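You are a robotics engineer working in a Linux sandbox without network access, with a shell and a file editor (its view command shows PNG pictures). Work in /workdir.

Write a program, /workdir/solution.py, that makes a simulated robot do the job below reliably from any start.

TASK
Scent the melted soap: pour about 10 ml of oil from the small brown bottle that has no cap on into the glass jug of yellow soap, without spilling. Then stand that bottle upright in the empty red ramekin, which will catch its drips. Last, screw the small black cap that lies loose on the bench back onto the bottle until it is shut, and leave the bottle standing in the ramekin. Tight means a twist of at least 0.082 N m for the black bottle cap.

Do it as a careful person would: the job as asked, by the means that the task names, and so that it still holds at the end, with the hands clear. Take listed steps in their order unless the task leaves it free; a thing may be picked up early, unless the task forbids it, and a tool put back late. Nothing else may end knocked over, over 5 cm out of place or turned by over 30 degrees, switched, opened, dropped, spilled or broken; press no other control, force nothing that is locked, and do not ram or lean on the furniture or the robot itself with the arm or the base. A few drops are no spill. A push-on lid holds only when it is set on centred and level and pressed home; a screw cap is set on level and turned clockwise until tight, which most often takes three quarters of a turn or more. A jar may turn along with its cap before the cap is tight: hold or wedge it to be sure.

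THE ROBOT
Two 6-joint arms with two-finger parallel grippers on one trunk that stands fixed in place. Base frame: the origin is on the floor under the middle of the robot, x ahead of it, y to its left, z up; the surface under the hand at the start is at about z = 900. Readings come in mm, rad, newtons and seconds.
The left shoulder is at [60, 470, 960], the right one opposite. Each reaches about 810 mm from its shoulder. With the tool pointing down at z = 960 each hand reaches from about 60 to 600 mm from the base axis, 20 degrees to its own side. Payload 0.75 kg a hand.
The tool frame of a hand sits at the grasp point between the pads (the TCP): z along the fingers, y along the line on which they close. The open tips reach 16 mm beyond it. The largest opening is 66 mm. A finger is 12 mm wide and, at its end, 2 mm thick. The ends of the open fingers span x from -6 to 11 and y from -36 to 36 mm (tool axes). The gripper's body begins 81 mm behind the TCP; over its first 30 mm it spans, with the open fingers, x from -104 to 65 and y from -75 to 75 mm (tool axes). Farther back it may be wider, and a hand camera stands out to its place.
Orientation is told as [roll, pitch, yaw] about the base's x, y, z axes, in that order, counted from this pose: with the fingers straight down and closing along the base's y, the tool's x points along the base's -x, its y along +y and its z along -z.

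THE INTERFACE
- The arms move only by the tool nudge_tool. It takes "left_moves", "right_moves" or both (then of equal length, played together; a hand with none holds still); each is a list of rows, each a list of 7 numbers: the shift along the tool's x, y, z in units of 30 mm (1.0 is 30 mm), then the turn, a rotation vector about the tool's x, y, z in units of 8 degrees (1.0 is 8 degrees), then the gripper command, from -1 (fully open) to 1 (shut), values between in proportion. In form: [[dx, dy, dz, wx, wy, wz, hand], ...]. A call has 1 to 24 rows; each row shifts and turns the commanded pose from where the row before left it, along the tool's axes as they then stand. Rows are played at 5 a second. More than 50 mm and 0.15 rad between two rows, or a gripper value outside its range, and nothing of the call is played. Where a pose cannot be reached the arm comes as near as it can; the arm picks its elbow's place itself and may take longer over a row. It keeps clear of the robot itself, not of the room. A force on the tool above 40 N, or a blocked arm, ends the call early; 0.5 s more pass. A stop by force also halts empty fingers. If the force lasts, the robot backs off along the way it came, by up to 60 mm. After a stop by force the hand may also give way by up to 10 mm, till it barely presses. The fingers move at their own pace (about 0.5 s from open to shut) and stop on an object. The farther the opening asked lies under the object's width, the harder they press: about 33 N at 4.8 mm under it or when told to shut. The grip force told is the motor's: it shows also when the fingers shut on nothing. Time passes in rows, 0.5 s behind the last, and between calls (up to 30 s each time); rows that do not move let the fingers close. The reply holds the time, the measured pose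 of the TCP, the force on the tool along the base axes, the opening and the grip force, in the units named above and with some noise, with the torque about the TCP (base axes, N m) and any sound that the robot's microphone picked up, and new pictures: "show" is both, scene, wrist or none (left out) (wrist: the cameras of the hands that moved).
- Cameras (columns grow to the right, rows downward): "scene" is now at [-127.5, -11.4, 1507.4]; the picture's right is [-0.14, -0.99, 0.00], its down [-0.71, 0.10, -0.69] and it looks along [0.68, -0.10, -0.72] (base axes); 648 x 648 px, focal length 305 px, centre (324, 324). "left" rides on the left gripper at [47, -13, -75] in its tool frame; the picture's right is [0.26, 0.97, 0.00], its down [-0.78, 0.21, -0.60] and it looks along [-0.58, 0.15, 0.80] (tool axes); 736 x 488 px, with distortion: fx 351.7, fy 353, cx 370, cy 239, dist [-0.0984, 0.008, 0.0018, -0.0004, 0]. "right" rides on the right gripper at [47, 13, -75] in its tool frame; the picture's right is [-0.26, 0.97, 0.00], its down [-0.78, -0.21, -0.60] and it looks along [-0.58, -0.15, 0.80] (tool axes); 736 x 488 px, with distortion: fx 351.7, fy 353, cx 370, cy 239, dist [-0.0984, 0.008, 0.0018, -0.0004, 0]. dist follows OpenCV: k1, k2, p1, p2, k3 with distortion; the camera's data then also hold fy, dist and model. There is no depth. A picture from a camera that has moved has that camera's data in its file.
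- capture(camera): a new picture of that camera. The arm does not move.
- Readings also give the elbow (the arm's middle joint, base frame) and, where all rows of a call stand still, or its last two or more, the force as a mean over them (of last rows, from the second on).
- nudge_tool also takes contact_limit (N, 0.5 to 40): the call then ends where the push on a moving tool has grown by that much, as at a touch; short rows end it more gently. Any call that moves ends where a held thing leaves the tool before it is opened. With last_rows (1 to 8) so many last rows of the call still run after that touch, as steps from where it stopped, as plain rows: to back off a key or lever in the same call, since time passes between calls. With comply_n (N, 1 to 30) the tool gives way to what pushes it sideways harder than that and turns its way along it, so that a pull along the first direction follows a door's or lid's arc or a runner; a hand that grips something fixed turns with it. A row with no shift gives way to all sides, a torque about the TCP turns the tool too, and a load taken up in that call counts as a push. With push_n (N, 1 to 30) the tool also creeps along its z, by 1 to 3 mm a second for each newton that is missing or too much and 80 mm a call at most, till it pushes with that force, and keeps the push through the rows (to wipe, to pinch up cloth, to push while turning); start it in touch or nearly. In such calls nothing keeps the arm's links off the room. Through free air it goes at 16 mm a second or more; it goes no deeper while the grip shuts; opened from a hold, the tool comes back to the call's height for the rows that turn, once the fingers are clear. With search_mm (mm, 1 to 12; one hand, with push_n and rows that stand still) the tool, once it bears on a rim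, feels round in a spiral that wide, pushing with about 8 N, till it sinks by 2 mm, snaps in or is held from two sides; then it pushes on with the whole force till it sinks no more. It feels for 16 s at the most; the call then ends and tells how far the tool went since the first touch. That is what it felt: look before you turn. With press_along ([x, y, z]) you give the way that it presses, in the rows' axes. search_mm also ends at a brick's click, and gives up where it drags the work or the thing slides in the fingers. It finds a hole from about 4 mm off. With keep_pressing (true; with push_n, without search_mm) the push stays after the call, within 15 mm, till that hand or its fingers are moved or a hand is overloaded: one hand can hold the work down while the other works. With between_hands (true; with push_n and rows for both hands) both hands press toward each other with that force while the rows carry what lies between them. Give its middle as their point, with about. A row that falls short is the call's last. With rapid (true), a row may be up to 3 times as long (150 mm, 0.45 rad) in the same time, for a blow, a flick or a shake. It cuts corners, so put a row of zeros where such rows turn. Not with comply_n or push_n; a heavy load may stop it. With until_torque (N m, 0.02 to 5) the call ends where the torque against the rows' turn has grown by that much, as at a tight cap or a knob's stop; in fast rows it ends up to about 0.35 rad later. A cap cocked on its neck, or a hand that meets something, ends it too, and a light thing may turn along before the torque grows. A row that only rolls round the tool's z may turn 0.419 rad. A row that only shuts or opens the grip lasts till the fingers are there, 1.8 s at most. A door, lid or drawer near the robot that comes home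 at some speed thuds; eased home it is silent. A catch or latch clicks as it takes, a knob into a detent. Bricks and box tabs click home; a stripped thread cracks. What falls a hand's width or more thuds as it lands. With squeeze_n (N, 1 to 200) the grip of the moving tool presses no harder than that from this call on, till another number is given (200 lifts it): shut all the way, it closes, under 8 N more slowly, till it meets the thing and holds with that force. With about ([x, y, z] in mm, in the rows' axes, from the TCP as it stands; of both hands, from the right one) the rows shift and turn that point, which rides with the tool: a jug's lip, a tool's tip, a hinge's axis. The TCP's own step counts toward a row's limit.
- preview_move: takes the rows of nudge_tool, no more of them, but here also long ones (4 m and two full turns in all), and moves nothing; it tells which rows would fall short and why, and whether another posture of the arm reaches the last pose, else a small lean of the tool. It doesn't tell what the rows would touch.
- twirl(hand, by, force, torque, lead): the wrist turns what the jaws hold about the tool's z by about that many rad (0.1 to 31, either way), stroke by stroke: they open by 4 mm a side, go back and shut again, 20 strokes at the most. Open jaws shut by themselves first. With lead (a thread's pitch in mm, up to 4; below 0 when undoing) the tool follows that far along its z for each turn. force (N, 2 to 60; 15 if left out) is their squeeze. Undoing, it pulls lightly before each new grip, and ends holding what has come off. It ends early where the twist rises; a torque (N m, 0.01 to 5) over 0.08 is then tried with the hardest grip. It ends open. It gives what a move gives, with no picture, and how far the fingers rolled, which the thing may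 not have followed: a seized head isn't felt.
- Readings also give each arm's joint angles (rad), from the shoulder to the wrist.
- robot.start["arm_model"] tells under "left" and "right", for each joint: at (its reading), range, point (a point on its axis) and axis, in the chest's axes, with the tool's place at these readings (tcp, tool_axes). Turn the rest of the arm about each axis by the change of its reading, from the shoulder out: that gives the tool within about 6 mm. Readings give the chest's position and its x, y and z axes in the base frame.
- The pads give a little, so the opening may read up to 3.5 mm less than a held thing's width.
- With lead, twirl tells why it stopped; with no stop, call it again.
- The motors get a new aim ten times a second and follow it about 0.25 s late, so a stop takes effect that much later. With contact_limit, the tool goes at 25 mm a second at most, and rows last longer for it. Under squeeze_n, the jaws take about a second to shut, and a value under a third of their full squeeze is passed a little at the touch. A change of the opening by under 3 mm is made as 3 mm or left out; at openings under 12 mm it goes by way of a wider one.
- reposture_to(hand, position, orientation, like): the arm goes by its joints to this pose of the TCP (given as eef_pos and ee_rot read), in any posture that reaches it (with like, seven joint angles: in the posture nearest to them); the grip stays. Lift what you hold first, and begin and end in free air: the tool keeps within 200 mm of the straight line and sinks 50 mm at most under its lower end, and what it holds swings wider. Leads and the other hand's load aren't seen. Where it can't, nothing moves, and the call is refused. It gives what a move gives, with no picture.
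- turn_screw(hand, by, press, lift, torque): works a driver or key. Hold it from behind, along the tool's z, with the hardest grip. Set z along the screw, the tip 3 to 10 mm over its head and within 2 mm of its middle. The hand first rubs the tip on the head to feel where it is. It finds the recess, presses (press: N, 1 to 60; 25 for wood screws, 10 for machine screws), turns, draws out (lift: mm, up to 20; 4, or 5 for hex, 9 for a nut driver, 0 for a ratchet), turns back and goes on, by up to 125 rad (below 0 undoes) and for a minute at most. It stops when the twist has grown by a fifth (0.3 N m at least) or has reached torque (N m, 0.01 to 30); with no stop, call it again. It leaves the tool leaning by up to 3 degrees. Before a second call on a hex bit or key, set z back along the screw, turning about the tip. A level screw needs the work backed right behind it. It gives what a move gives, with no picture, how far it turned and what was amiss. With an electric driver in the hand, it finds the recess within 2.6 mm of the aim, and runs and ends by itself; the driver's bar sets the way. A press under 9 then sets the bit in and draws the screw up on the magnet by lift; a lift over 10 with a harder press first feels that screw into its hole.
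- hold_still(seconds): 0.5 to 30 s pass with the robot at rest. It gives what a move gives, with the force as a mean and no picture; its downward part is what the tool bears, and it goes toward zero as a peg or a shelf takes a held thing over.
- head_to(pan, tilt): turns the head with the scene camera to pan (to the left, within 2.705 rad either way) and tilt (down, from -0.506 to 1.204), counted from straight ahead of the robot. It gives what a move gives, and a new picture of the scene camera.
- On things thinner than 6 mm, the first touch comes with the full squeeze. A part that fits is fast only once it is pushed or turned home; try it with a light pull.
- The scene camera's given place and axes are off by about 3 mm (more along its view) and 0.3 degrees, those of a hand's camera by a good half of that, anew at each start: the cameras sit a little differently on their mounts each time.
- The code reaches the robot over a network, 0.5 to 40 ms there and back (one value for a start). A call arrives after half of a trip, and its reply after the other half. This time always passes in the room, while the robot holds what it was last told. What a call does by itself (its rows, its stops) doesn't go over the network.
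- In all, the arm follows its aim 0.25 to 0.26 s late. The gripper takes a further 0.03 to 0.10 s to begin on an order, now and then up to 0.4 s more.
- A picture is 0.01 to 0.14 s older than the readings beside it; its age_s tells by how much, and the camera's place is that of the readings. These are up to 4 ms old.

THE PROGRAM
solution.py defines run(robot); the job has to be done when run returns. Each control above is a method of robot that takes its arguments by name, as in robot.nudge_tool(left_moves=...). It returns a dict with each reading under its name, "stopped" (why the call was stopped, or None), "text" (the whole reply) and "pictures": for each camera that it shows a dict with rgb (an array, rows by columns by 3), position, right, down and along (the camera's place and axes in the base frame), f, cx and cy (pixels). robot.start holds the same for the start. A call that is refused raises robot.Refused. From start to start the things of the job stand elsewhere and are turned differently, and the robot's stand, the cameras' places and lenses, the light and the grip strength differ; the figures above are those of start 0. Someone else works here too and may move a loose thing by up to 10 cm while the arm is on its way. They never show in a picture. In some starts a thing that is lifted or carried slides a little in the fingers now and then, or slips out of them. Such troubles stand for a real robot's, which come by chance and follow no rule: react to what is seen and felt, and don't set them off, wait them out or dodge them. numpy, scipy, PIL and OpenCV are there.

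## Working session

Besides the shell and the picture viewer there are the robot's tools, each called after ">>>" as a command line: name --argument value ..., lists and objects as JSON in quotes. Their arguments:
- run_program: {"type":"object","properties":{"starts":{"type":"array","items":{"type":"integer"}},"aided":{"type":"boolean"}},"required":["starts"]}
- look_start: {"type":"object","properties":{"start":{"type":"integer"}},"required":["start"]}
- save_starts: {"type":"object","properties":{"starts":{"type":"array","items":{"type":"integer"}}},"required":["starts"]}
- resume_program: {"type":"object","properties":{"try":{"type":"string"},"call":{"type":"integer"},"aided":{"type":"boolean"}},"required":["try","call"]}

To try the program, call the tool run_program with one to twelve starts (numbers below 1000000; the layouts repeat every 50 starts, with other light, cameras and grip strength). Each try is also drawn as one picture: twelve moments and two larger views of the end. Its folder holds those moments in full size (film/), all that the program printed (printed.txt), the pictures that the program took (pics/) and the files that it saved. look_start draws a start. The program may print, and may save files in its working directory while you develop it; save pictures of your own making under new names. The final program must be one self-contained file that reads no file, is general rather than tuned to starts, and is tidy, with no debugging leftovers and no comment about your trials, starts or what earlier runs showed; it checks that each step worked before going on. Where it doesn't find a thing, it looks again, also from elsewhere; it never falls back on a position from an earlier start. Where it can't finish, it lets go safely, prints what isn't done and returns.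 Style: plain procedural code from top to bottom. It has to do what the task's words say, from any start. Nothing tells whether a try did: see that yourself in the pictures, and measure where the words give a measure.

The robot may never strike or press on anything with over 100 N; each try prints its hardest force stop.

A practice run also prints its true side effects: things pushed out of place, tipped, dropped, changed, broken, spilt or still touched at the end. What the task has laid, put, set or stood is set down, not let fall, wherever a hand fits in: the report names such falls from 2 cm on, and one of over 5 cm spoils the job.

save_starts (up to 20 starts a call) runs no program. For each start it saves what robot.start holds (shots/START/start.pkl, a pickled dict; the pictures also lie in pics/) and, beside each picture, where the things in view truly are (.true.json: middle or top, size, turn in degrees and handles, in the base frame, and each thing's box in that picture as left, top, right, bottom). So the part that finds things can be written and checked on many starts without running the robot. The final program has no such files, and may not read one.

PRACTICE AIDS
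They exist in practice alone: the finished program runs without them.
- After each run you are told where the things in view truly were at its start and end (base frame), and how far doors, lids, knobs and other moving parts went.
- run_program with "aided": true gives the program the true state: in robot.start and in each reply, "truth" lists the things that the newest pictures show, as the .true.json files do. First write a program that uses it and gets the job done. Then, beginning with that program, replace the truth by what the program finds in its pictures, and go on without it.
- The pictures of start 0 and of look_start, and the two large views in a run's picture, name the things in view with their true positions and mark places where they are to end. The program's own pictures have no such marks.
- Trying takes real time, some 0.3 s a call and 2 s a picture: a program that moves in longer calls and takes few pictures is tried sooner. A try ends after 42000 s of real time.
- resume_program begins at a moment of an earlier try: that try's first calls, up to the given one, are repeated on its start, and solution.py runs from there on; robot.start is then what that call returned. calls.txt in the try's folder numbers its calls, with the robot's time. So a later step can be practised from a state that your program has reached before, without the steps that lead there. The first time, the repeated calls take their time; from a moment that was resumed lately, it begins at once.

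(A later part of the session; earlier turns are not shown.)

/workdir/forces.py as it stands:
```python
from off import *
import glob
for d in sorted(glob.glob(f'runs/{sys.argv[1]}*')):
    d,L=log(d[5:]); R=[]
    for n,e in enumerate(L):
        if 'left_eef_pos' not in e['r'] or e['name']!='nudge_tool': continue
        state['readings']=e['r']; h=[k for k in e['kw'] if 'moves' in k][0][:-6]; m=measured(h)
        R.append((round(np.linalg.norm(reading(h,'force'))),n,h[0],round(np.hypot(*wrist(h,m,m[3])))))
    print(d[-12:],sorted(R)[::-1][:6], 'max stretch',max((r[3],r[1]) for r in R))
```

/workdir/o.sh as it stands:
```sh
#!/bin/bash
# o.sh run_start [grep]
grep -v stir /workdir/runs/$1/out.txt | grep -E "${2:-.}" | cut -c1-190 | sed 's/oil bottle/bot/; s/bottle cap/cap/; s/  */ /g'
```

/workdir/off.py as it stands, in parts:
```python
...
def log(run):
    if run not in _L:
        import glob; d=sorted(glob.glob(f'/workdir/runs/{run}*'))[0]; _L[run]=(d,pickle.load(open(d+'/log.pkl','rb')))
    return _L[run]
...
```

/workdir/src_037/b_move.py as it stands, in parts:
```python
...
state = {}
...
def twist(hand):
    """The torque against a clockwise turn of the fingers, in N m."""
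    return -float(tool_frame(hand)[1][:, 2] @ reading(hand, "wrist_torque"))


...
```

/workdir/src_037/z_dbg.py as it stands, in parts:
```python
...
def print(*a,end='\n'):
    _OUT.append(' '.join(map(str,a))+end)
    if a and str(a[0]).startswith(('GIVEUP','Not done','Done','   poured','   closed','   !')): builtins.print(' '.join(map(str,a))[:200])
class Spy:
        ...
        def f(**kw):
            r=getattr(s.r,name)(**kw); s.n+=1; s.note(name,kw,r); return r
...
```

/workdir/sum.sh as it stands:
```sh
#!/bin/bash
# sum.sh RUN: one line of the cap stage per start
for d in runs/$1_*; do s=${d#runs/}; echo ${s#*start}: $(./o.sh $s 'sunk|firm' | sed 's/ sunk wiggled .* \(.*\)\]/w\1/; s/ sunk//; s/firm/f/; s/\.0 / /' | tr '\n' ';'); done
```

>>> run_program --starts '[25,27,28,29,30,31,33,34,35,36]' --aided true

```text
start 25: the program ran to its end; ended at 346 s after 303 calls; force stops 0; side effects: none; picture: runs/040_start25/film.png
truly, at the start (base frame, mm): lemongrass oil bottle middle [457.0, -192.0, 939.0], turned -100.0 degrees; glass measuring jug middle [677.0, -133.0, 954.0], turned 106.0 degrees; ramekin middle [463.0, 121.0, 923.0], turned 82.0 degrees; microwave time dial middle [681.0, 557.0, 1046.0], turned to 0.0 degrees (shut 0.0, open 330.0); black bottle cap middle [554.0, -242.0, 908.0], turned -91.0 degrees; microwave start button middle [689.0, 535.0, 946.0], slid to -0.0 (shut 0.0, open 2.0)
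truly, at the end (base frame, mm): lemongrass oil bottle middle [476.0, 131.0, 947.0], turned -97.0 degrees; glass measuring jug middle [677.0, -133.0, 954.0], turned 106.0 degrees; ramekin middle [466.0, 124.0, 923.0], turned 67.0 degrees; soap mould middle [605.0, -513.0, 914.0], turned -91.0 degrees; soap mould middle [607.0, -388.0, 914.0], turned -91.0 degrees; microwave time dial middle [681.0, 557.0, 1046.0], turned to 0.0 degrees (shut 0.0, open 330.0); black bottle cap middle [476.0, 131.0, 982.0], turned 74.0 degrees; microwave start button middle [689.0, 535.0, 946.0], slid to -0.0 (shut 0.0, open 2.0)
truly, parts that move: microwave time dial turns from 0 (shut) to 330 (open) degrees: 0 at the start, 0 to 0 on the way, 0 at the end; microwave start button slides from 0 (shut) to 2 (open) mm: -0 at the start, -0 to -0 on the way, -0 at the end; spray button slides from 0 (shut) to 6 (open) mm: -0 at the start, -0 to -0 on the way, -0 at the end; kitchen scale tare button slides from 0 (shut) to 2 (open) mm: -0 at the start, -0 to -0 on the way, -0 at the end
   poured 79.00000000000003 7 87.1 66.0 oil bottle@75 [ 671.  -76. 1063.] y168 t87 z1040
   closed 0.0 true [ -1.    3.  -13.3] t6/6 dyaw171
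Done: the soap is scented and the shut bottle stands in the ramekin.

start 27: the program ran to its end; ended at 336 s after 301 calls; force stops 0; side effects: none; picture: runs/040_start27/film.png
truly, at the start (base frame, mm): lemongrass oil bottle middle [491.0, -246.0, 939.0], turned -35.0 degrees; glass measuring jug middle [706.0, -152.0, 954.0], turned 113.0 degrees; ramekin middle [482.0, 25.0, 923.0], turned -107.0 degrees; microwave time dial middle [616.0, 533.0, 1046.0], turned to 0.0 degrees (shut 0.0, open 330.0); microwave start button middle [627.0, 512.0, 946.0], slid to -0.0 (shut 0.0, open 2.0); microwave stop button middle [622.0, 555.0, 946.0], slid to -0.0 (shut 0.0, open 2.0); microwave door middle [613.0, 764.0, 1041.0], turned to 0.0 degrees (shut 0.0, open 100.0)
truly, at the end (base frame, mm): lemongrass oil bottle middle [477.0, 32.0, 947.0], turned -5.0 degrees; glass measuring jug middle [706.0, -152.0, 954.0], turned 113.0 degrees; ramekin middle [476.0, 27.0, 923.0], turned -97.0 degrees; microwave time dial middle [616.0, 533.0, 1046.0], turned to 0.0 degrees (shut 0.0, open 330.0); microwave start button middle [627.0, 512.0, 946.0], slid to -0.0 (shut 0.0, open 2.0); microwave stop button middle [622.0, 555.0, 946.0], slid to -0.0 (shut 0.0, open 2.0); microwave door middle [613.0, 764.0, 1041.0], turned to 0.0 degrees (shut 0.0, open 100.0); soap mould middle [672.0, -414.0, 914.0], turned -83.0 degrees
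truly, parts that move: microwave time dial turns from 0 (shut) to 330 (open) degrees: 0 at the start, 0 to 0 on the way, 0 at the end; microwave start button slides from 0 (shut) to 2 (open) mm: -0 at the start, -0 to -0 on the way, -0 at the end; microwave stop button slides from 0 (shut) to 2 (open) mm: -0 at the start, -0 to -0 on the way, -0 at the end; microwave door turns from 0 (shut) to 100 (open) degrees: 0 at the start, 0 to 0 on the way, 0 at the end; kitchen scale tare button slides from 0 (shut) to 2 (open) mm: -0 at the start, -0 to -0 on the way, -0 at the end; spray button slides from 0 (shut) to 6 (open) mm: -0 at the start, -0 to -0 on the way, -0 at the end
   poured 80.40000000000003 7 88.9 74.0 oil bottle@80 [ 688. -100. 1067.] y-21 t89 z1048
   closed 0.0 true [  0.    2.  -12.3] t3/3 dyaw103
Done: the soap is scented and the shut bottle stands in the ramekin.

start 28: the program ran to its end; ended at 341 s after 312 calls; force stops 0; side effects: none; picture: runs/040_start28/film.png
truly, at the start (base frame, mm): lemongrass oil bottle middle [421.0, -152.0, 939.0], turned -154.0 degrees; glass measuring jug middle [694.0, -134.0, 954.0], turned 100.0 degrees; ramekin middle [457.0, 35.0, 923.0], turned 77.0 degrees; soap mould middle [583.0, -505.0, 914.0], turned -97.0 degrees; soap mould middle [598.0, -381.0, 914.0], turned -97.0 degrees; black bottle cap middle [561.0, -230.0, 908.0], turned -97.0 degrees
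truly, at the end (base frame, mm): lemongrass oil bottle middle [452.0, 51.0, 947.0], turned -104.0 degrees; glass measuring jug middle [694.0, -134.0, 954.0], turned 100.0 degrees; ramekin middle [456.0, 39.0, 923.0], turned 85.0 degrees; soap mould middle [583.0, -505.0, 914.0], turned -97.0 degrees; soap mould middle [598.0, -381.0, 914.0], turned -97.0 degrees
truly, parts that move: spray button slides from 0 (shut) to 6 (open) mm: -0 at the start, -0 to -0 on the way, -0 at the end
   poured 83.20000000000005 7 91.3 75.0 oil bottle@85 [ 684.  -75. 1065.] y166 t90 z1042
   closed 0.0 true [  0.    0.  -12.3] t1/1 dyaw-171
Done: the soap is scented and the shut bottle stands in the ramekin.

start 29: the program ran to its end; ended at 379 s after 339 calls; force stops 0; side effects: none; picture: runs/040_start29/film.png
truly, at the start (base frame, mm): lemongrass oil bottle middle [508.0, -73.0, 939.0], turned 43.0 degrees; glass measuring jug middle [687.0, -156.0, 954.0], turned 111.0 degrees; ramekin middle [451.0, 142.0, 923.0], turned 171.0 degrees; microwave time dial middle [625.0, 531.0, 1046.0], turned to 0.0 degrees (shut 0.0, open 330.0); microwave start button middle [636.0, 510.0, 946.0], slid to -0.0 (shut 0.0, open 2.0); microwave stop button middle [633.0, 554.0, 946.0], slid to -0.0 (shut 0.0, open 2.0); black bottle cap middle [576.0, -277.0, 908.0], turned -85.0 degrees
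truly, at the end (base frame, mm): lemongrass oil bottle middle [436.0, 153.0, 947.0], turned 90.0 degrees; glass measuring jug middle [687.0, -156.0, 954.0], turned 111.0 degrees; ramekin middle [444.0, 146.0, 923.0], turned -168.0 degrees; microwave time dial middle [625.0, 531.0, 1046.0], turned to 0.0 degrees (shut 0.0, open 330.0); black bottle cap middle [436.0, 153.0, 982.0], turned 117.0 degrees; microwave start button middle [636.0, 510.0, 946.0], slid to -0.0 (shut 0.0, open 2.0); microwave stop button middle [633.0, 554.0, 946.0], slid to -0.0 (shut 0.0, open 2.0); soap mould middle [642.0, -417.0, 914.0], turned -85.0 degrees; soap mould middle [652.0, -542.0, 914.0], turned -85.0 degrees
truly, parts that move: microwave time dial turns from 0 (shut) to 330 (open) degrees: 0 at the start, 0 to 0 on the way, 0 at the end; microwave start button slides from 0 (shut) to 2 (open) mm: -0 at the start, -0 to -0 on the way, -0 at the end; microwave stop button slides from 0 (shut) to 2 (open) mm: -0 at the start, -0 to -0 on the way, -0 at the end; kitchen scale tare button slides from 0 (shut) to 2 (open) mm: -0 at the start, -0 to -0 on the way, -0 at the end; spray button slides from 0 (shut) to 6 (open) mm: -0 at the start, -0 to -0 on the way, -0 at the end
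   !miss take_bottle it slid in the fingers
   poured 80.40000000000003 7 90.3 68.0 oil bottle@109 [ 687.  -98. 1066.] y-19 t91 z1042
   closed -1.0 true [ -1.    0.  -13.3] t0/0 dyaw27
Done: the soap is scented and the shut bottle stands in the ramekin.

start 30: the program ran to its end; ended at 370 s after 335 calls; force stops 0; side effects: none; picture: runs/040_start30/film.png
truly, at the start (base frame, mm): lemongrass oil bottle middle [345.0, -140.0, 939.0], turned 177.0 degrees; glass measuring jug middle [655.0, -96.0, 954.0], turned 107.0 degrees; ramekin middle [378.0, 173.0, 923.0], turned 93.0 degrees; soap mould middle [590.0, -477.0, 914.0], turned -90.0 degrees; microwave time dial middle [646.0, 594.0, 1046.0], turned to 0.0 degrees (shut 0.0, open 330.0); soap mould middle [590.0, -352.0, 914.0], turned -90.0 degrees; microwave start button middle [655.0, 572.0, 946.0], slid to -0.0 (shut 0.0, open 2.0); black bottle cap middle [535.0, -208.0, 908.0], turned -90.0 degrees; kitchen scale middle [644.0, 358.0, 909.0], turned -90.0 degrees; microwave stop button middle [655.0, 616.0, 946.0], slid to -0.0 (shut 0.0, open 2.0)
truly, at the end (base frame, mm): lemongrass oil bottle middle [377.0, 182.0, 947.0], turned -146.0 degrees; glass measuring jug middle [655.0, -96.0, 954.0], turned 107.0 degrees; ramekin middle [372.0, 175.0, 923.0], turned 108.0 degrees; black bottle cap middle [377.0, 182.0, 982.0], turned 114.0 degrees; soap mould middle [590.0, -477.0, 914.0], turned -90.0 degrees; microwave time dial middle [646.0, 594.0, 1046.0], turned to 0.0 degrees (shut 0.0, open 330.0); soap mould middle [590.0, -352.0, 914.0], turned -90.0 degrees; microwave start button middle [655.0, 572.0, 946.0], slid to -0.0 (shut 0.0, open 2.0); kitchen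 scale middle [644.0, 358.0, 909.0], turned -90.0 degrees; microwave stop button middle [655.0, 616.0, 946.0], slid to -0.0 (shut 0.0, open 2.0)
truly, parts that move: microwave time dial turns from 0 (shut) to 330 (open) degrees: 0 at the start, 0 to 0 on the way, 0 at the end; microwave start button slides from 0 (shut) to 2 (open) mm: -0 at the start, -0 to -0 on the way, -0 at the end; microwave stop button slides from 0 (shut) to 2 (open) mm: -0 at the start, -0 to -0 on the way, -0 at the end; spray button slides from 0 (shut) to 6 (open) mm: -0 at the start, -0 to -0 on the way, -0 at the end; kitchen scale tare button slides from 0 (shut) to 2 (open) mm: -0 at the start, -0 to -0 on the way, -0 at the end; on key of the thermometer slides from 0 (shut) to 2 (open) mm: -0 at the start, -0 to -0 on the way, -0 at the end
   poured 83.20000000000005 7 91.3 70.0 oil bottle@87 [ 650.  -33. 1064.] y175 t91 z1044
   closed 0.0 true [ -1.    3.  -12.3] t5/5 dyaw-100
Done: the soap is scented and the shut bottle stands in the ramekin.

start 31: the program ran to its end; ended at 325 s after 291 calls; force stops 0; side effects: none; picture: runs/040_start31/film.png
truly, at the start (base frame, mm): lemongrass oil bottle middle [510.0, -237.0, 939.0], turned -36.0 degrees; glass measuring jug middle [685.0, -232.0, 954.0], turned 102.0 degrees; ramekin middle [491.0, 34.0, 923.0], turned -82.0 degrees; black bottle cap middle [557.0, -334.0, 908.0], turned -94.0 degrees; microwave time dial middle [728.0, 457.0, 1046.0], turned to 0.0 degrees (shut 0.0, open 330.0)
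truly, at the end (base frame, mm): lemongrass oil bottle middle [503.0, 39.0, 947.0], turned -9.0 degrees; glass measuring jug middle [685.0, -232.0, 954.0], turned 102.0 degrees; ramekin middle [491.0, 32.0, 923.0], turned -84.0 degrees; soap mould middle [601.0, -483.0, 914.0], turned -94.0 degrees; soap mould middle [592.0, -607.0, 914.0], turned -94.0 degrees; microwave time dial middle [728.0, 457.0, 1046.0], turned to 0.0 degrees (shut 0.0, open 330.0)
truly, parts that move: microwave time dial turns from 0 (shut) to 330 (open) degrees: 0 at the start, 0 to 0 on the way, 0 at the end; spray button slides from 0 (shut) to 6 (open) mm: -0 at the start, -0 to -0 on the way, -0 at the end; kitchen scale tare button slides from 0 (shut) to 2 (open) mm: -0 at the start, -0 to -0 on the way, -0 at the end
   poured 81.80000000000004 7 90.1 60.0 oil bottle@83 [ 690. -172. 1064.] y157 t89 z1042
   closed 0.0 true [ -1.    2.  -12.3] t4/4 dyaw121
Done: the soap is scented and the shut bottle stands in the ramekin.

start 33: the program ran to its end; ended at 406 s after 372 calls; force stops 0; side effects: none; picture: runs/040_start33/film.png
truly, at the start (base frame, mm): lemongrass oil bottle middle [566.0, -132.0, 939.0], turned -51.0 degrees; glass measuring jug middle [720.0, -180.0, 954.0], turned 113.0 degrees; ramekin middle [487.0, 7.0, 923.0], turned -48.0 degrees; microwave time dial middle [636.0, 505.0, 1046.0], turned to 0.0 degrees (shut 0.0, open 330.0); microwave start button middle [648.0, 484.0, 946.0], slid to -0.0 (shut 0.0, open 2.0); microwave stop button middle [643.0, 528.0, 946.0], slid to -0.0 (shut 0.0, open 2.0); microwave door middle [636.0, 736.0, 1041.0], turned to 0.0 degrees (shut 0.0, open 100.0)
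truly, at the end (base frame, mm): lemongrass oil bottle middle [486.0, 18.0, 947.0], turned -25.0 degrees; glass measuring jug middle [720.0, -180.0, 954.0], turned 113.0 degrees; ramekin middle [483.0, 11.0, 923.0], turned -42.0 degrees; microwave time dial middle [636.0, 505.0, 1046.0], turned to 0.0 degrees (shut 0.0, open 330.0); microwave stop button middle [643.0, 528.0, 946.0], slid to -0.0 (shut 0.0, open 2.0); microwave start button middle [648.0, 484.0, 946.0], slid to -0.0 (shut 0.0, open 2.0); microwave door middle [636.0, 736.0, 1041.0], turned to 0.0 degrees (shut 0.0, open 100.0)
truly, parts that move: microwave time dial turns from 0 (shut) to 330 (open) degrees: 0 at the start, 0 to 0 on the way, 0 at the end; microwave start button slides from 0 (shut) to 2 (open) mm: -0 at the start, -0 to -0 on the way, -0 at the end; microwave stop button slides from 0 (shut) to 2 (open) mm: -0 at the start, -0 to -0 on the way, -0 at the end; microwave door turns from 0 (shut) to 100 (open) degrees: 0 at the start, 0 to 0 on the way, 0 at the end; kitchen scale tare button slides from 0 (shut) to 2 (open) mm: -0 at the start, -0 to -0 on the way, -0 at the end; spray button slides from 0 (shut) to 6 (open) mm: -0 at the start, -0 to -0 on the way, -0 at the end
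   poured 83.20000000000005 7 93.1 70.0 oil bottle@93 [ 708. -122. 1063.] y154 t92 z1039
   closed -1.0 true [ -1.    2.  -12.3] t4/4 dyaw120
Done: the soap is scented and the shut bottle stands in the ramekin.

start 34: the program ran to its end; ended at 343 s after 305 calls; force stops 0; side effects: none; picture: runs/040_start34/film.png
truly, at the start (base frame, mm): lemongrass oil bottle middle [364.0, 2.0, 939.0], turned 6.0 degrees; glass measuring jug middle [636.0, -48.0, 954.0], turned 108.0 degrees; ramekin middle [413.0, 271.0, 923.0], turned 158.0 degrees; kitchen scale tare button middle [530.0, 348.0, 919.0], slid to -0.0 (shut 0.0, open 2.0); microwave time dial middle [612.0, 642.0, 1046.0], turned to 0.0 degrees (shut 0.0, open 330.0); soap mould middle [580.0, -431.0, 914.0], turned -89.0 degrees; kitchen scale middle [615.0, 405.0, 909.0], turned -89.0 degrees; soap mould middle [577.0, -306.0, 914.0], turned -89.0 degrees; microwave start button middle [622.0, 620.0, 946.0], slid to -0.0 (shut 0.0, open 2.0); microwave stop button middle [621.0, 664.0, 946.0], slid to -0.0 (shut 0.0, open 2.0)
truly, at the end (base frame, mm): lemongrass oil bottle middle [413.0, 273.0, 947.0], turned 36.0 degrees; glass measuring jug middle [636.0, -48.0, 954.0], turned 108.0 degrees; ramekin middle [414.0, 268.0, 923.0], turned 155.0 degrees; black bottle cap middle [413.0, 273.0, 982.0], turned 71.0 degrees; soap mould middle [580.0, -431.0, 914.0], turned -89.0 degrees; microwave time dial middle [612.0, 642.0, 1046.0], turned to 0.0 degrees (shut 0.0, open 330.0); kitchen scale middle [615.0, 405.0, 909.0], turned -89.0 degrees; soap mould middle [577.0, -306.0, 914.0], turned -89.0 degrees
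truly, parts that move: kitchen scale tare button slides from 0 (shut) to 2 (open) mm: -0 at the start, -0 to -0 on the way, -0 at the end; microwave time dial turns from 0 (shut) to 330 (open) degrees: 0 at the start, 0 to 0 on the way, 0 at the end; microwave start button slides from 0 (shut) to 2 (open) mm: -0 at the start, -0 to -0 on the way, -0 at the end; microwave stop button slides from 0 (shut) to 2 (open) mm: -0 at the start, -0 to -0 on the way, -0 at the end; spray button slides from 0 (shut) to 6 (open) mm: -0 at the start, -0 to -0 on the way, -0 at the end
   poured 80.40000000000003 7 89.8 69.0 oil bottle@83 [ 616.    7. 1062.] y-12 t89 z1042
   closed -1.0 true [ -1.    2.  -12.3] t4/4 dyaw35
Done: the soap is scented and the shut bottle stands in the ramekin.

start 35: the program ran to its end; ended at 346 s after 306 calls; force stops 0; side effects: none; picture: runs/040_start35/film.png
truly, at the start (base frame, mm): lemongrass oil bottle middle [429.0, 4.0, 939.0], turned -123.0 degrees; glass measuring jug middle [644.0, -66.0, 954.0], turned 107.0 degrees; ramekin middle [515.0, 180.0, 923.0], turned 177.0 degrees; kitchen scale tare button middle [541.0, 331.0, 919.0], slid to -0.0 (shut 0.0, open 2.0); soap mould middle [584.0, -448.0, 914.0], turned -89.0 degrees; microwave time dial middle [626.0, 624.0, 1046.0], turned to 0.0 degrees (shut 0.0, open 330.0); soap mould middle [582.0, -323.0, 914.0], turned -89.0 degrees; kitchen scale middle [626.0, 387.0, 909.0], turned -89.0 degrees; microwave start button middle [635.0, 602.0, 946.0], slid to -0.0 (shut 0.0, open 2.0); microwave stop button middle [634.0, 646.0, 946.0], slid to -0.0 (shut 0.0, open 2.0); black bottle cap middle [525.0, -179.0, 908.0], turned -89.0 degrees
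truly, at the end (base frame, mm): lemongrass oil bottle middle [513.0, 193.0, 947.0], turned -101.0 degrees; glass measuring jug middle [644.0, -66.0, 954.0], turned 107.0 degrees; ramekin middle [508.0, 180.0, 923.0], turned -180.0 degrees; soap mould middle [584.0, -448.0, 914.0], turned -89.0 degrees; microwave time dial middle [626.0, 624.0, 1046.0], turned to 0.0 degrees (shut 0.0, open 330.0); black bottle cap middle [513.0, 193.0, 982.0], turned 115.0 degrees; soap mould middle [582.0, -323.0, 914.0], turned -89.0 degrees; kitchen scale middle [626.0, 387.0, 909.0], turned -89.0 degrees; microwave start button middle [635.0, 602.0, 946.0], slid to -0.0 (shut 0.0, open 2.0); microwave stop button middle [634.0, 646.0, 946.0], slid to -0.0 (shut 0.0, open 2.0)
truly, parts that move: kitchen scale tare button slides from 0 (shut) to 2 (open) mm: -0 at the start, -0 to -0 on the way, -0 at the end; microwave time dial turns from 0 (shut) to 330 (open) degrees: 0 at the start, 0 to 0 on the way, 0 at the end; microwave start button slides from 0 (shut) to 2 (open) mm: -0 at the start, -0 to -0 on the way, -0 at the end; microwave stop button slides from 0 (shut) to 2 (open) mm: -0 at the start, -0 to -0 on the way, -0 at the end; spray button slides from 0 (shut) to 6 (open) mm: -0 at the start, -0 to -0 on the way, -0 at the end
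   poured 81.80000000000004 7 89.9 70.0 oil bottle@81 [ 632.   -4. 1064.] y170 t89 z1041
   closed -1.0 true [  0.    2.  -12.3] t3/3 dyaw-144
Done: the soap is scented and the shut bottle stands in the ramekin.

start 36: the program ran to its end; ended at 376 s after 345 calls; force stops 0; side effects: none; picture: runs/040_start36/film.png
truly, at the start (base frame, mm): lemongrass oil bottle middle [479.0, 29.0, 939.0], turned -72.0 degrees; glass measuring jug middle [629.0, -98.0, 954.0], turned 105.0 degrees; ramekin middle [355.0, 134.0, 923.0], turned -136.0 degrees; soap mould middle [553.0, -477.0, 914.0], turned -92.0 degrees; soap mould middle [556.0, -352.0, 914.0], turned -92.0 degrees; microwave time dial middle [642.0, 593.0, 1046.0], turned to 0.0 degrees (shut 0.0, open 330.0); black bottle cap middle [506.0, -205.0, 908.0], turned -92.0 degrees; microwave start button middle [650.0, 570.0, 946.0], slid to -0.0 (shut 0.0, open 2.0); kitchen scale middle [632.0, 356.0, 909.0], turned -92.0 degrees; soap mould middle [653.0, -480.0, 914.0], turned -92.0 degrees; microwave stop button middle [652.0, 614.0, 946.0], slid to -0.0 (shut 0.0, open 2.0); soap mould middle [656.0, -355.0, 914.0], turned -92.0 degrees
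truly, at the end (base frame, mm): lemongrass oil bottle middle [357.0, 142.0, 947.0], turned -42.0 degrees; glass measuring jug middle [629.0, -98.0, 954.0], turned 105.0 degrees; ramekin middle [357.0, 137.0, 923.0], turned -119.0 degrees; soap mould middle [553.0, -477.0, 914.0], turned -92.0 degrees; soap mould middle [556.0, -352.0, 914.0], turned -92.0 degrees; black bottle cap middle [357.0, 142.0, 982.0], turned 107.0 degrees; microwave time dial middle [642.0, 593.0, 1046.0], turned to 0.0 degrees (shut 0.0, open 330.0); microwave start button middle [650.0, 570.0, 946.0], slid to -0.0 (shut 0.0, open 2.0); soap mould middle [653.0, -480.0, 914.0], turned -92.0 degrees; kitchen scale middle [632.0, 356.0, 909.0], turned -92.0 degrees; microwave stop button middle [652.0, 614.0, 946.0], slid to -0.0 (shut 0.0, open 2.0); soap mould middle [656.0, -355.0, 914.0], turned -92.0 degrees
truly, parts that move: microwave time dial turns from 0 (shut) to 330 (open) degrees: 0 at the start, 0 to 0 on the way, 0 at the end; microwave start button slides from 0 (shut) to 2 (open) mm: -0 at the start, -0 to -0 on the way, -0 at the end; microwave stop button slides from 0 (shut) to 2 (open) mm: -0 at the start, -0 to -0 on the way, -0 at the end; kitchen scale tare button slides from 0 (shut) to 2 (open) mm: -0 at the start, -0 to -0 on the way, -0 at the end; spray button slides from 0 (shut) to 6 (open) mm: -0 at the start, -0 to -0 on the way, -0 at the end
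   poured 81.80000000000004 6 89.8 59.0 oil bottle@81 [ 616.  -37. 1068.] y168 t90 z1048
   closed 0.0 true [ -1.    1.  -12.3] t3/3 dyaw149
Done: the soap is scented and the shut bottle stands in the ramekin.
```

```bash
cd /workdir && ./sum.sh 040; ./sum.sh 038; for s in 25 33; do echo $s $(grep stir runs/040_start$s/out.txt | awk '{printf "%s:%s ",$3,$4}'); done; python forces.py 040 | cut -c1-150; grep -h -i -o 'sound[^]]*' runs/0{38,40}_*/out.txt | sort | uniq -c
```

```text
25: 0 0 -9.2; f 455 0.212 0.079; f 460 0.25 0.079;
27: 0 0 0.1;w; f 445 0.215 0.061; f 450 0.241 0.061;
28: 0 0 -0.4;w-3.7; f 430 0.206 0.073; f 435 0.206 0.073; f 440 0.27 0.073;
29: 0 0 -0.2;w-5.4; f 445 0.373 0.066;
30: 0 0 -10.2; f 440 0.194 0.066; f 445 0.225 0.066; f 450 0.206 0.066; f 455 0.523 0.066;
31: 0 0 -9.1; f 440 0.18 0.075; f 445 0.199 0.075; f 450 0.242 0.075;
33: 0 0 -1.0;w-2.4; 0 0 -0.6;w-0.1; 1.5 0 0.5;w; f 440 0.158 0.077; f 455 0.332 0.077;
34: 0 0 1.2;w-6.2; f 450 0.208 0.071; f 455 0.232 0.071;
35: 0 0 -9.5; f 445 0.195 0.072; f 455 0.395 0.072;
36: 0 0 0.2;w0.1; 0 0 0.0;w; 1.5 0 0.0;w0.1; -1.5 0 -9.0; f 445 0.194 0.069; f 450 0.218 0.069; f 455 0.366 0.069;
10:
17: 0 0 -0.8;w-8.2; f 445 0.215 0.076; f 450 0.314 0.076;
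18: 0 0 0.3;w-5.5; f 445 0.26 0.071;
19: 0 0 4.2;w0.6; 0 0 1.5;w; 1.5 0 -0.7;w; -1.5 0 -0.3;w-8.9; f 430 0.217 0.072; f 435 0.355 0.072;
20: 0 0 -0.6;w-8.8; f 455 0.223 0.066; f 460 0.211 0.066; f 465 0.455 0.066;
21: 0 0 -0.8;w; 0 0 -0.6;w-0.6; 1.5 0 0.1;w-3.4; f 450 0.242 0.068;
22: 0 0 -0.6;w-5.9; f 430 0.191 0.068; f 435 0.224 0.068; f 440 0.243 0.068;
23: 0 0 8.5;w0.2; 0 0 -8.7; f 445 0.248 0.077;
24: 0 0 -0.4;w-7.6; f 430 0.205 0.081; f 435 0.226 0.081; f 440 0.365 0.081;
25:
26: 0 0 -0.8;w; 0 0 -9.0; f 455 0.158 0.063; f 460 0.196 0.063; f 470 0.376 0.064;
38: 0 0 -1.0;w; f 440 0.176 0.072; f 445 0.215 0.072; f 450 0.218 0.072; f 460 0.322 0.075;
25 72.3:0.0 73.2:-0.002 75.0:-0.002 76.1:0.004 77.7:0.006 79.3:0.165 80.3:0.267 81.9:0.16 83.2:0.373 84.6:0.352 86.2:0.389 87.1:0.436
33 72.3:0.011 73.7:0.007 75.0:0.009 76.7:0.011 77.6:0.014 79.1:0.016 80.5:0.028 81.9:0.022 83.3:0.27 84.6:0.018 86.1:0.568 87.5:0.277 88.9:0.375 90.3:0.28 91.8:0.385 93.1:0.485
/040_start25 [(30, 274, 'r', 588), (28, 79, 'r', 551), (28, 70, 'r', 569), (27, 21, 'r', 566), (26, 217, 'r', 559), (26, 191, 'r', 555)] max stretch (
/040_start27 [(35, 271, 'r', 588), (30, 270, 'r', 567), (30, 197, 'r', 554), (30, 194, 'r', 556), (30, 71, 'r', 559), (29, 196, 'r', 556)] max stretch
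/040_start28 [(33, 283, 'r', 589), (30, 28, 'r', 561), (29, 202, 'r', 556), (29, 89, 'r', 542), (29, 44, 'r', 562), (29, 19, 'r', 557)] max stretch (5
/040_start29 [(34, 308, 'r', 590), (32, 113, 'r', 551), (30, 307, 'r', 569), (30, 60, 'r', 567), (30, 47, 'r', 566), (29, 226, 'r', 555)] max stretch 
/040_start30 [(36, 306, 'r', 589), (33, 91, 'r', 550), (33, 42, 'r', 568), (32, 23, 'r', 568), (32, 21, 'r', 563), (30, 305, 'r', 567)] max stretch (5
/040_start31 [(34, 262, 'r', 591), (31, 175, 'r', 560), (30, 173, 'r', 560), (29, 261, 'r', 571), (29, 249, 'r', 559), (29, 87, 'r', 540)] max stretch
/040_start33 [(35, 343, 'r', 586), (34, 56, 'r', 570), (34, 52, 'r', 570), (33, 97, 'r', 551), (33, 25, 'r', 569), (32, 234, 'r', 555)] max stretch (5
/040_start34 [(30, 87, 'r', 551), (29, 274, 'r', 579), (29, 199, 'r', 564), (28, 46, 'r', 569), (27, 21, 'r', 565), (26, 247, 'r', 566)] max stretch (
/040_start35 [(33, 85, 'r', 552), (32, 275, 'r', 576), (32, 196, 'r', 566), (32, 19, 'r', 568), (31, 211, 'r', 563), (31, 194, 'r', 576)] max stretch 
/040_start36 [(36, 316, 'r', 590), (33, 165, 'r', 566), (32, 162, 'r', 572), (32, 85, 'r', 552), (32, 19, 'r', 565), (31, 315, 'r', 567)] max stretch 
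```

```bash
cd /workdir && cat > t7.py <<'E'
from off import *
import glob
for d in sorted(glob.glob(f'runs/{sys.argv[1]}_*')):
    run=d[5:]; _,L=log(run); o=[]; last=None; tot=0
    N=[n for n,e in enumerate(L) if any(f[0]=='CAP_OPENING' for f in e.get('fits',[]))]
    if not N: continue
    for e in L[N[-1]:]:
        r=e['r']
        if 'right_eef_pos' not in r: continue
        T=r.get('truth',[]); b=[t for t in T if 'lemongrass oil bottle'==t['name']]; c=[t for t in T if 'bottle cap' in t['name'] and t['centre'][0]<600]
        if not(b and c): continue
        y=c[0]['yaw']-b[0]['yaw']; tot+=0 if last is None else -((y-last+180)%360-180); last=y
        state['readings']=r
        if 18<r['right_finger_gap']<24:
            if e['name']=='hold_still': o[-1][1].append(twist('right'))
            else: o.append([tot,[twist('right')],b[0]['yaw']])
    print(run[9:],' '.join(f'{t:.0f}:{100*np.mean(w):.0f}' for t,w,_ in o[-11:]),'| bottle turned',round(o[-1][2]-o[-11][2]))
E
python t7.py 040; python t7.py 038
```

```text
25 374:11 389:10 404:8 419:6 419:-2 433:6 448:19 453:19 458:21 463:25 463:11 | bottle turned 0
27 391:4 406:6 405:-4 420:8 435:8 450:8 465:18 469:17 474:22 479:24 479:8 | bottle turned 0
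28 401:8 416:11 415:-8 432:6 447:6 463:15 467:14 472:21 478:21 482:27 482:13 | bottle turned 0
29 375:6 390:7 405:5 405:4 421:10 436:6 451:8 466:17 471:18 475:37 475:17 | bottle turned 0
30 377:8 392:8 407:8 407:1 421:6 436:15 441:19 446:22 451:21 451:52 451:39 | bottle turned -1
31 361:10 376:8 391:10 406:6 422:5 422:1 436:11 451:18 456:20 462:24 462:2 | bottle turned 1
33 393:9 408:8 407:-1 422:6 436:5 451:2 465:16 470:19 475:18 480:33 480:20 | bottle turned -2
34 388:7 404:7 419:7 419:-3 434:6 449:5 464:12 480:11 495:21 500:23 500:7 | bottle turned 1
35 372:7 387:8 403:1 403:-4 417:8 432:15 437:14 441:20 446:19 450:39 450:22 | bottle turned 0
36 374:7 388:6 403:4 403:3 418:5 433:14 438:15 443:19 448:22 451:37 451:21 | bottle turned -1
17 393:9 408:6 408:-5 423:6 439:8 454:10 469:18 474:19 479:21 480:31 480:25 | bottle turned -1
18 375:12 381:9 395:8 411:7 427:7 427:4 441:12 456:13 461:10 475:26 475:9 | bottle turned 0
19 382:4 398:9 413:5 414:-2 429:5 444:10 459:17 464:18 469:22 471:36 471:16 | bottle turned 0
20 409:6 409:2 424:6 439:1 454:10 469:10 484:15 489:22 494:21 496:45 496:32 | bottle turned -2
21 418:5 433:5 433:-2 448:7 463:8 479:9 494:16 499:17 504:19 508:24 508:4 | bottle turned 0
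22 414:5 415:-6 429:8 444:13 450:12 455:13 460:15 465:19 470:22 475:24 475:8 | bottle turned 0
23 348:11 363:8 378:10 393:8 408:9 406:-5 421:10 435:18 440:17 445:25 444:5 | bottle turned 0
24 399:7 415:6 414:0 429:10 445:7 460:14 465:17 470:20 475:23 479:37 479:27 | bottle turned -1
26 378:7 393:7 408:4 408:1 423:8 438:6 453:16 458:20 463:18 465:38 465:19 | bottle turned -1
38 406:8 406:-0 420:6 435:8 450:8 465:18 469:21 474:22 479:19 479:32 479:13 | bottle turned -2
```

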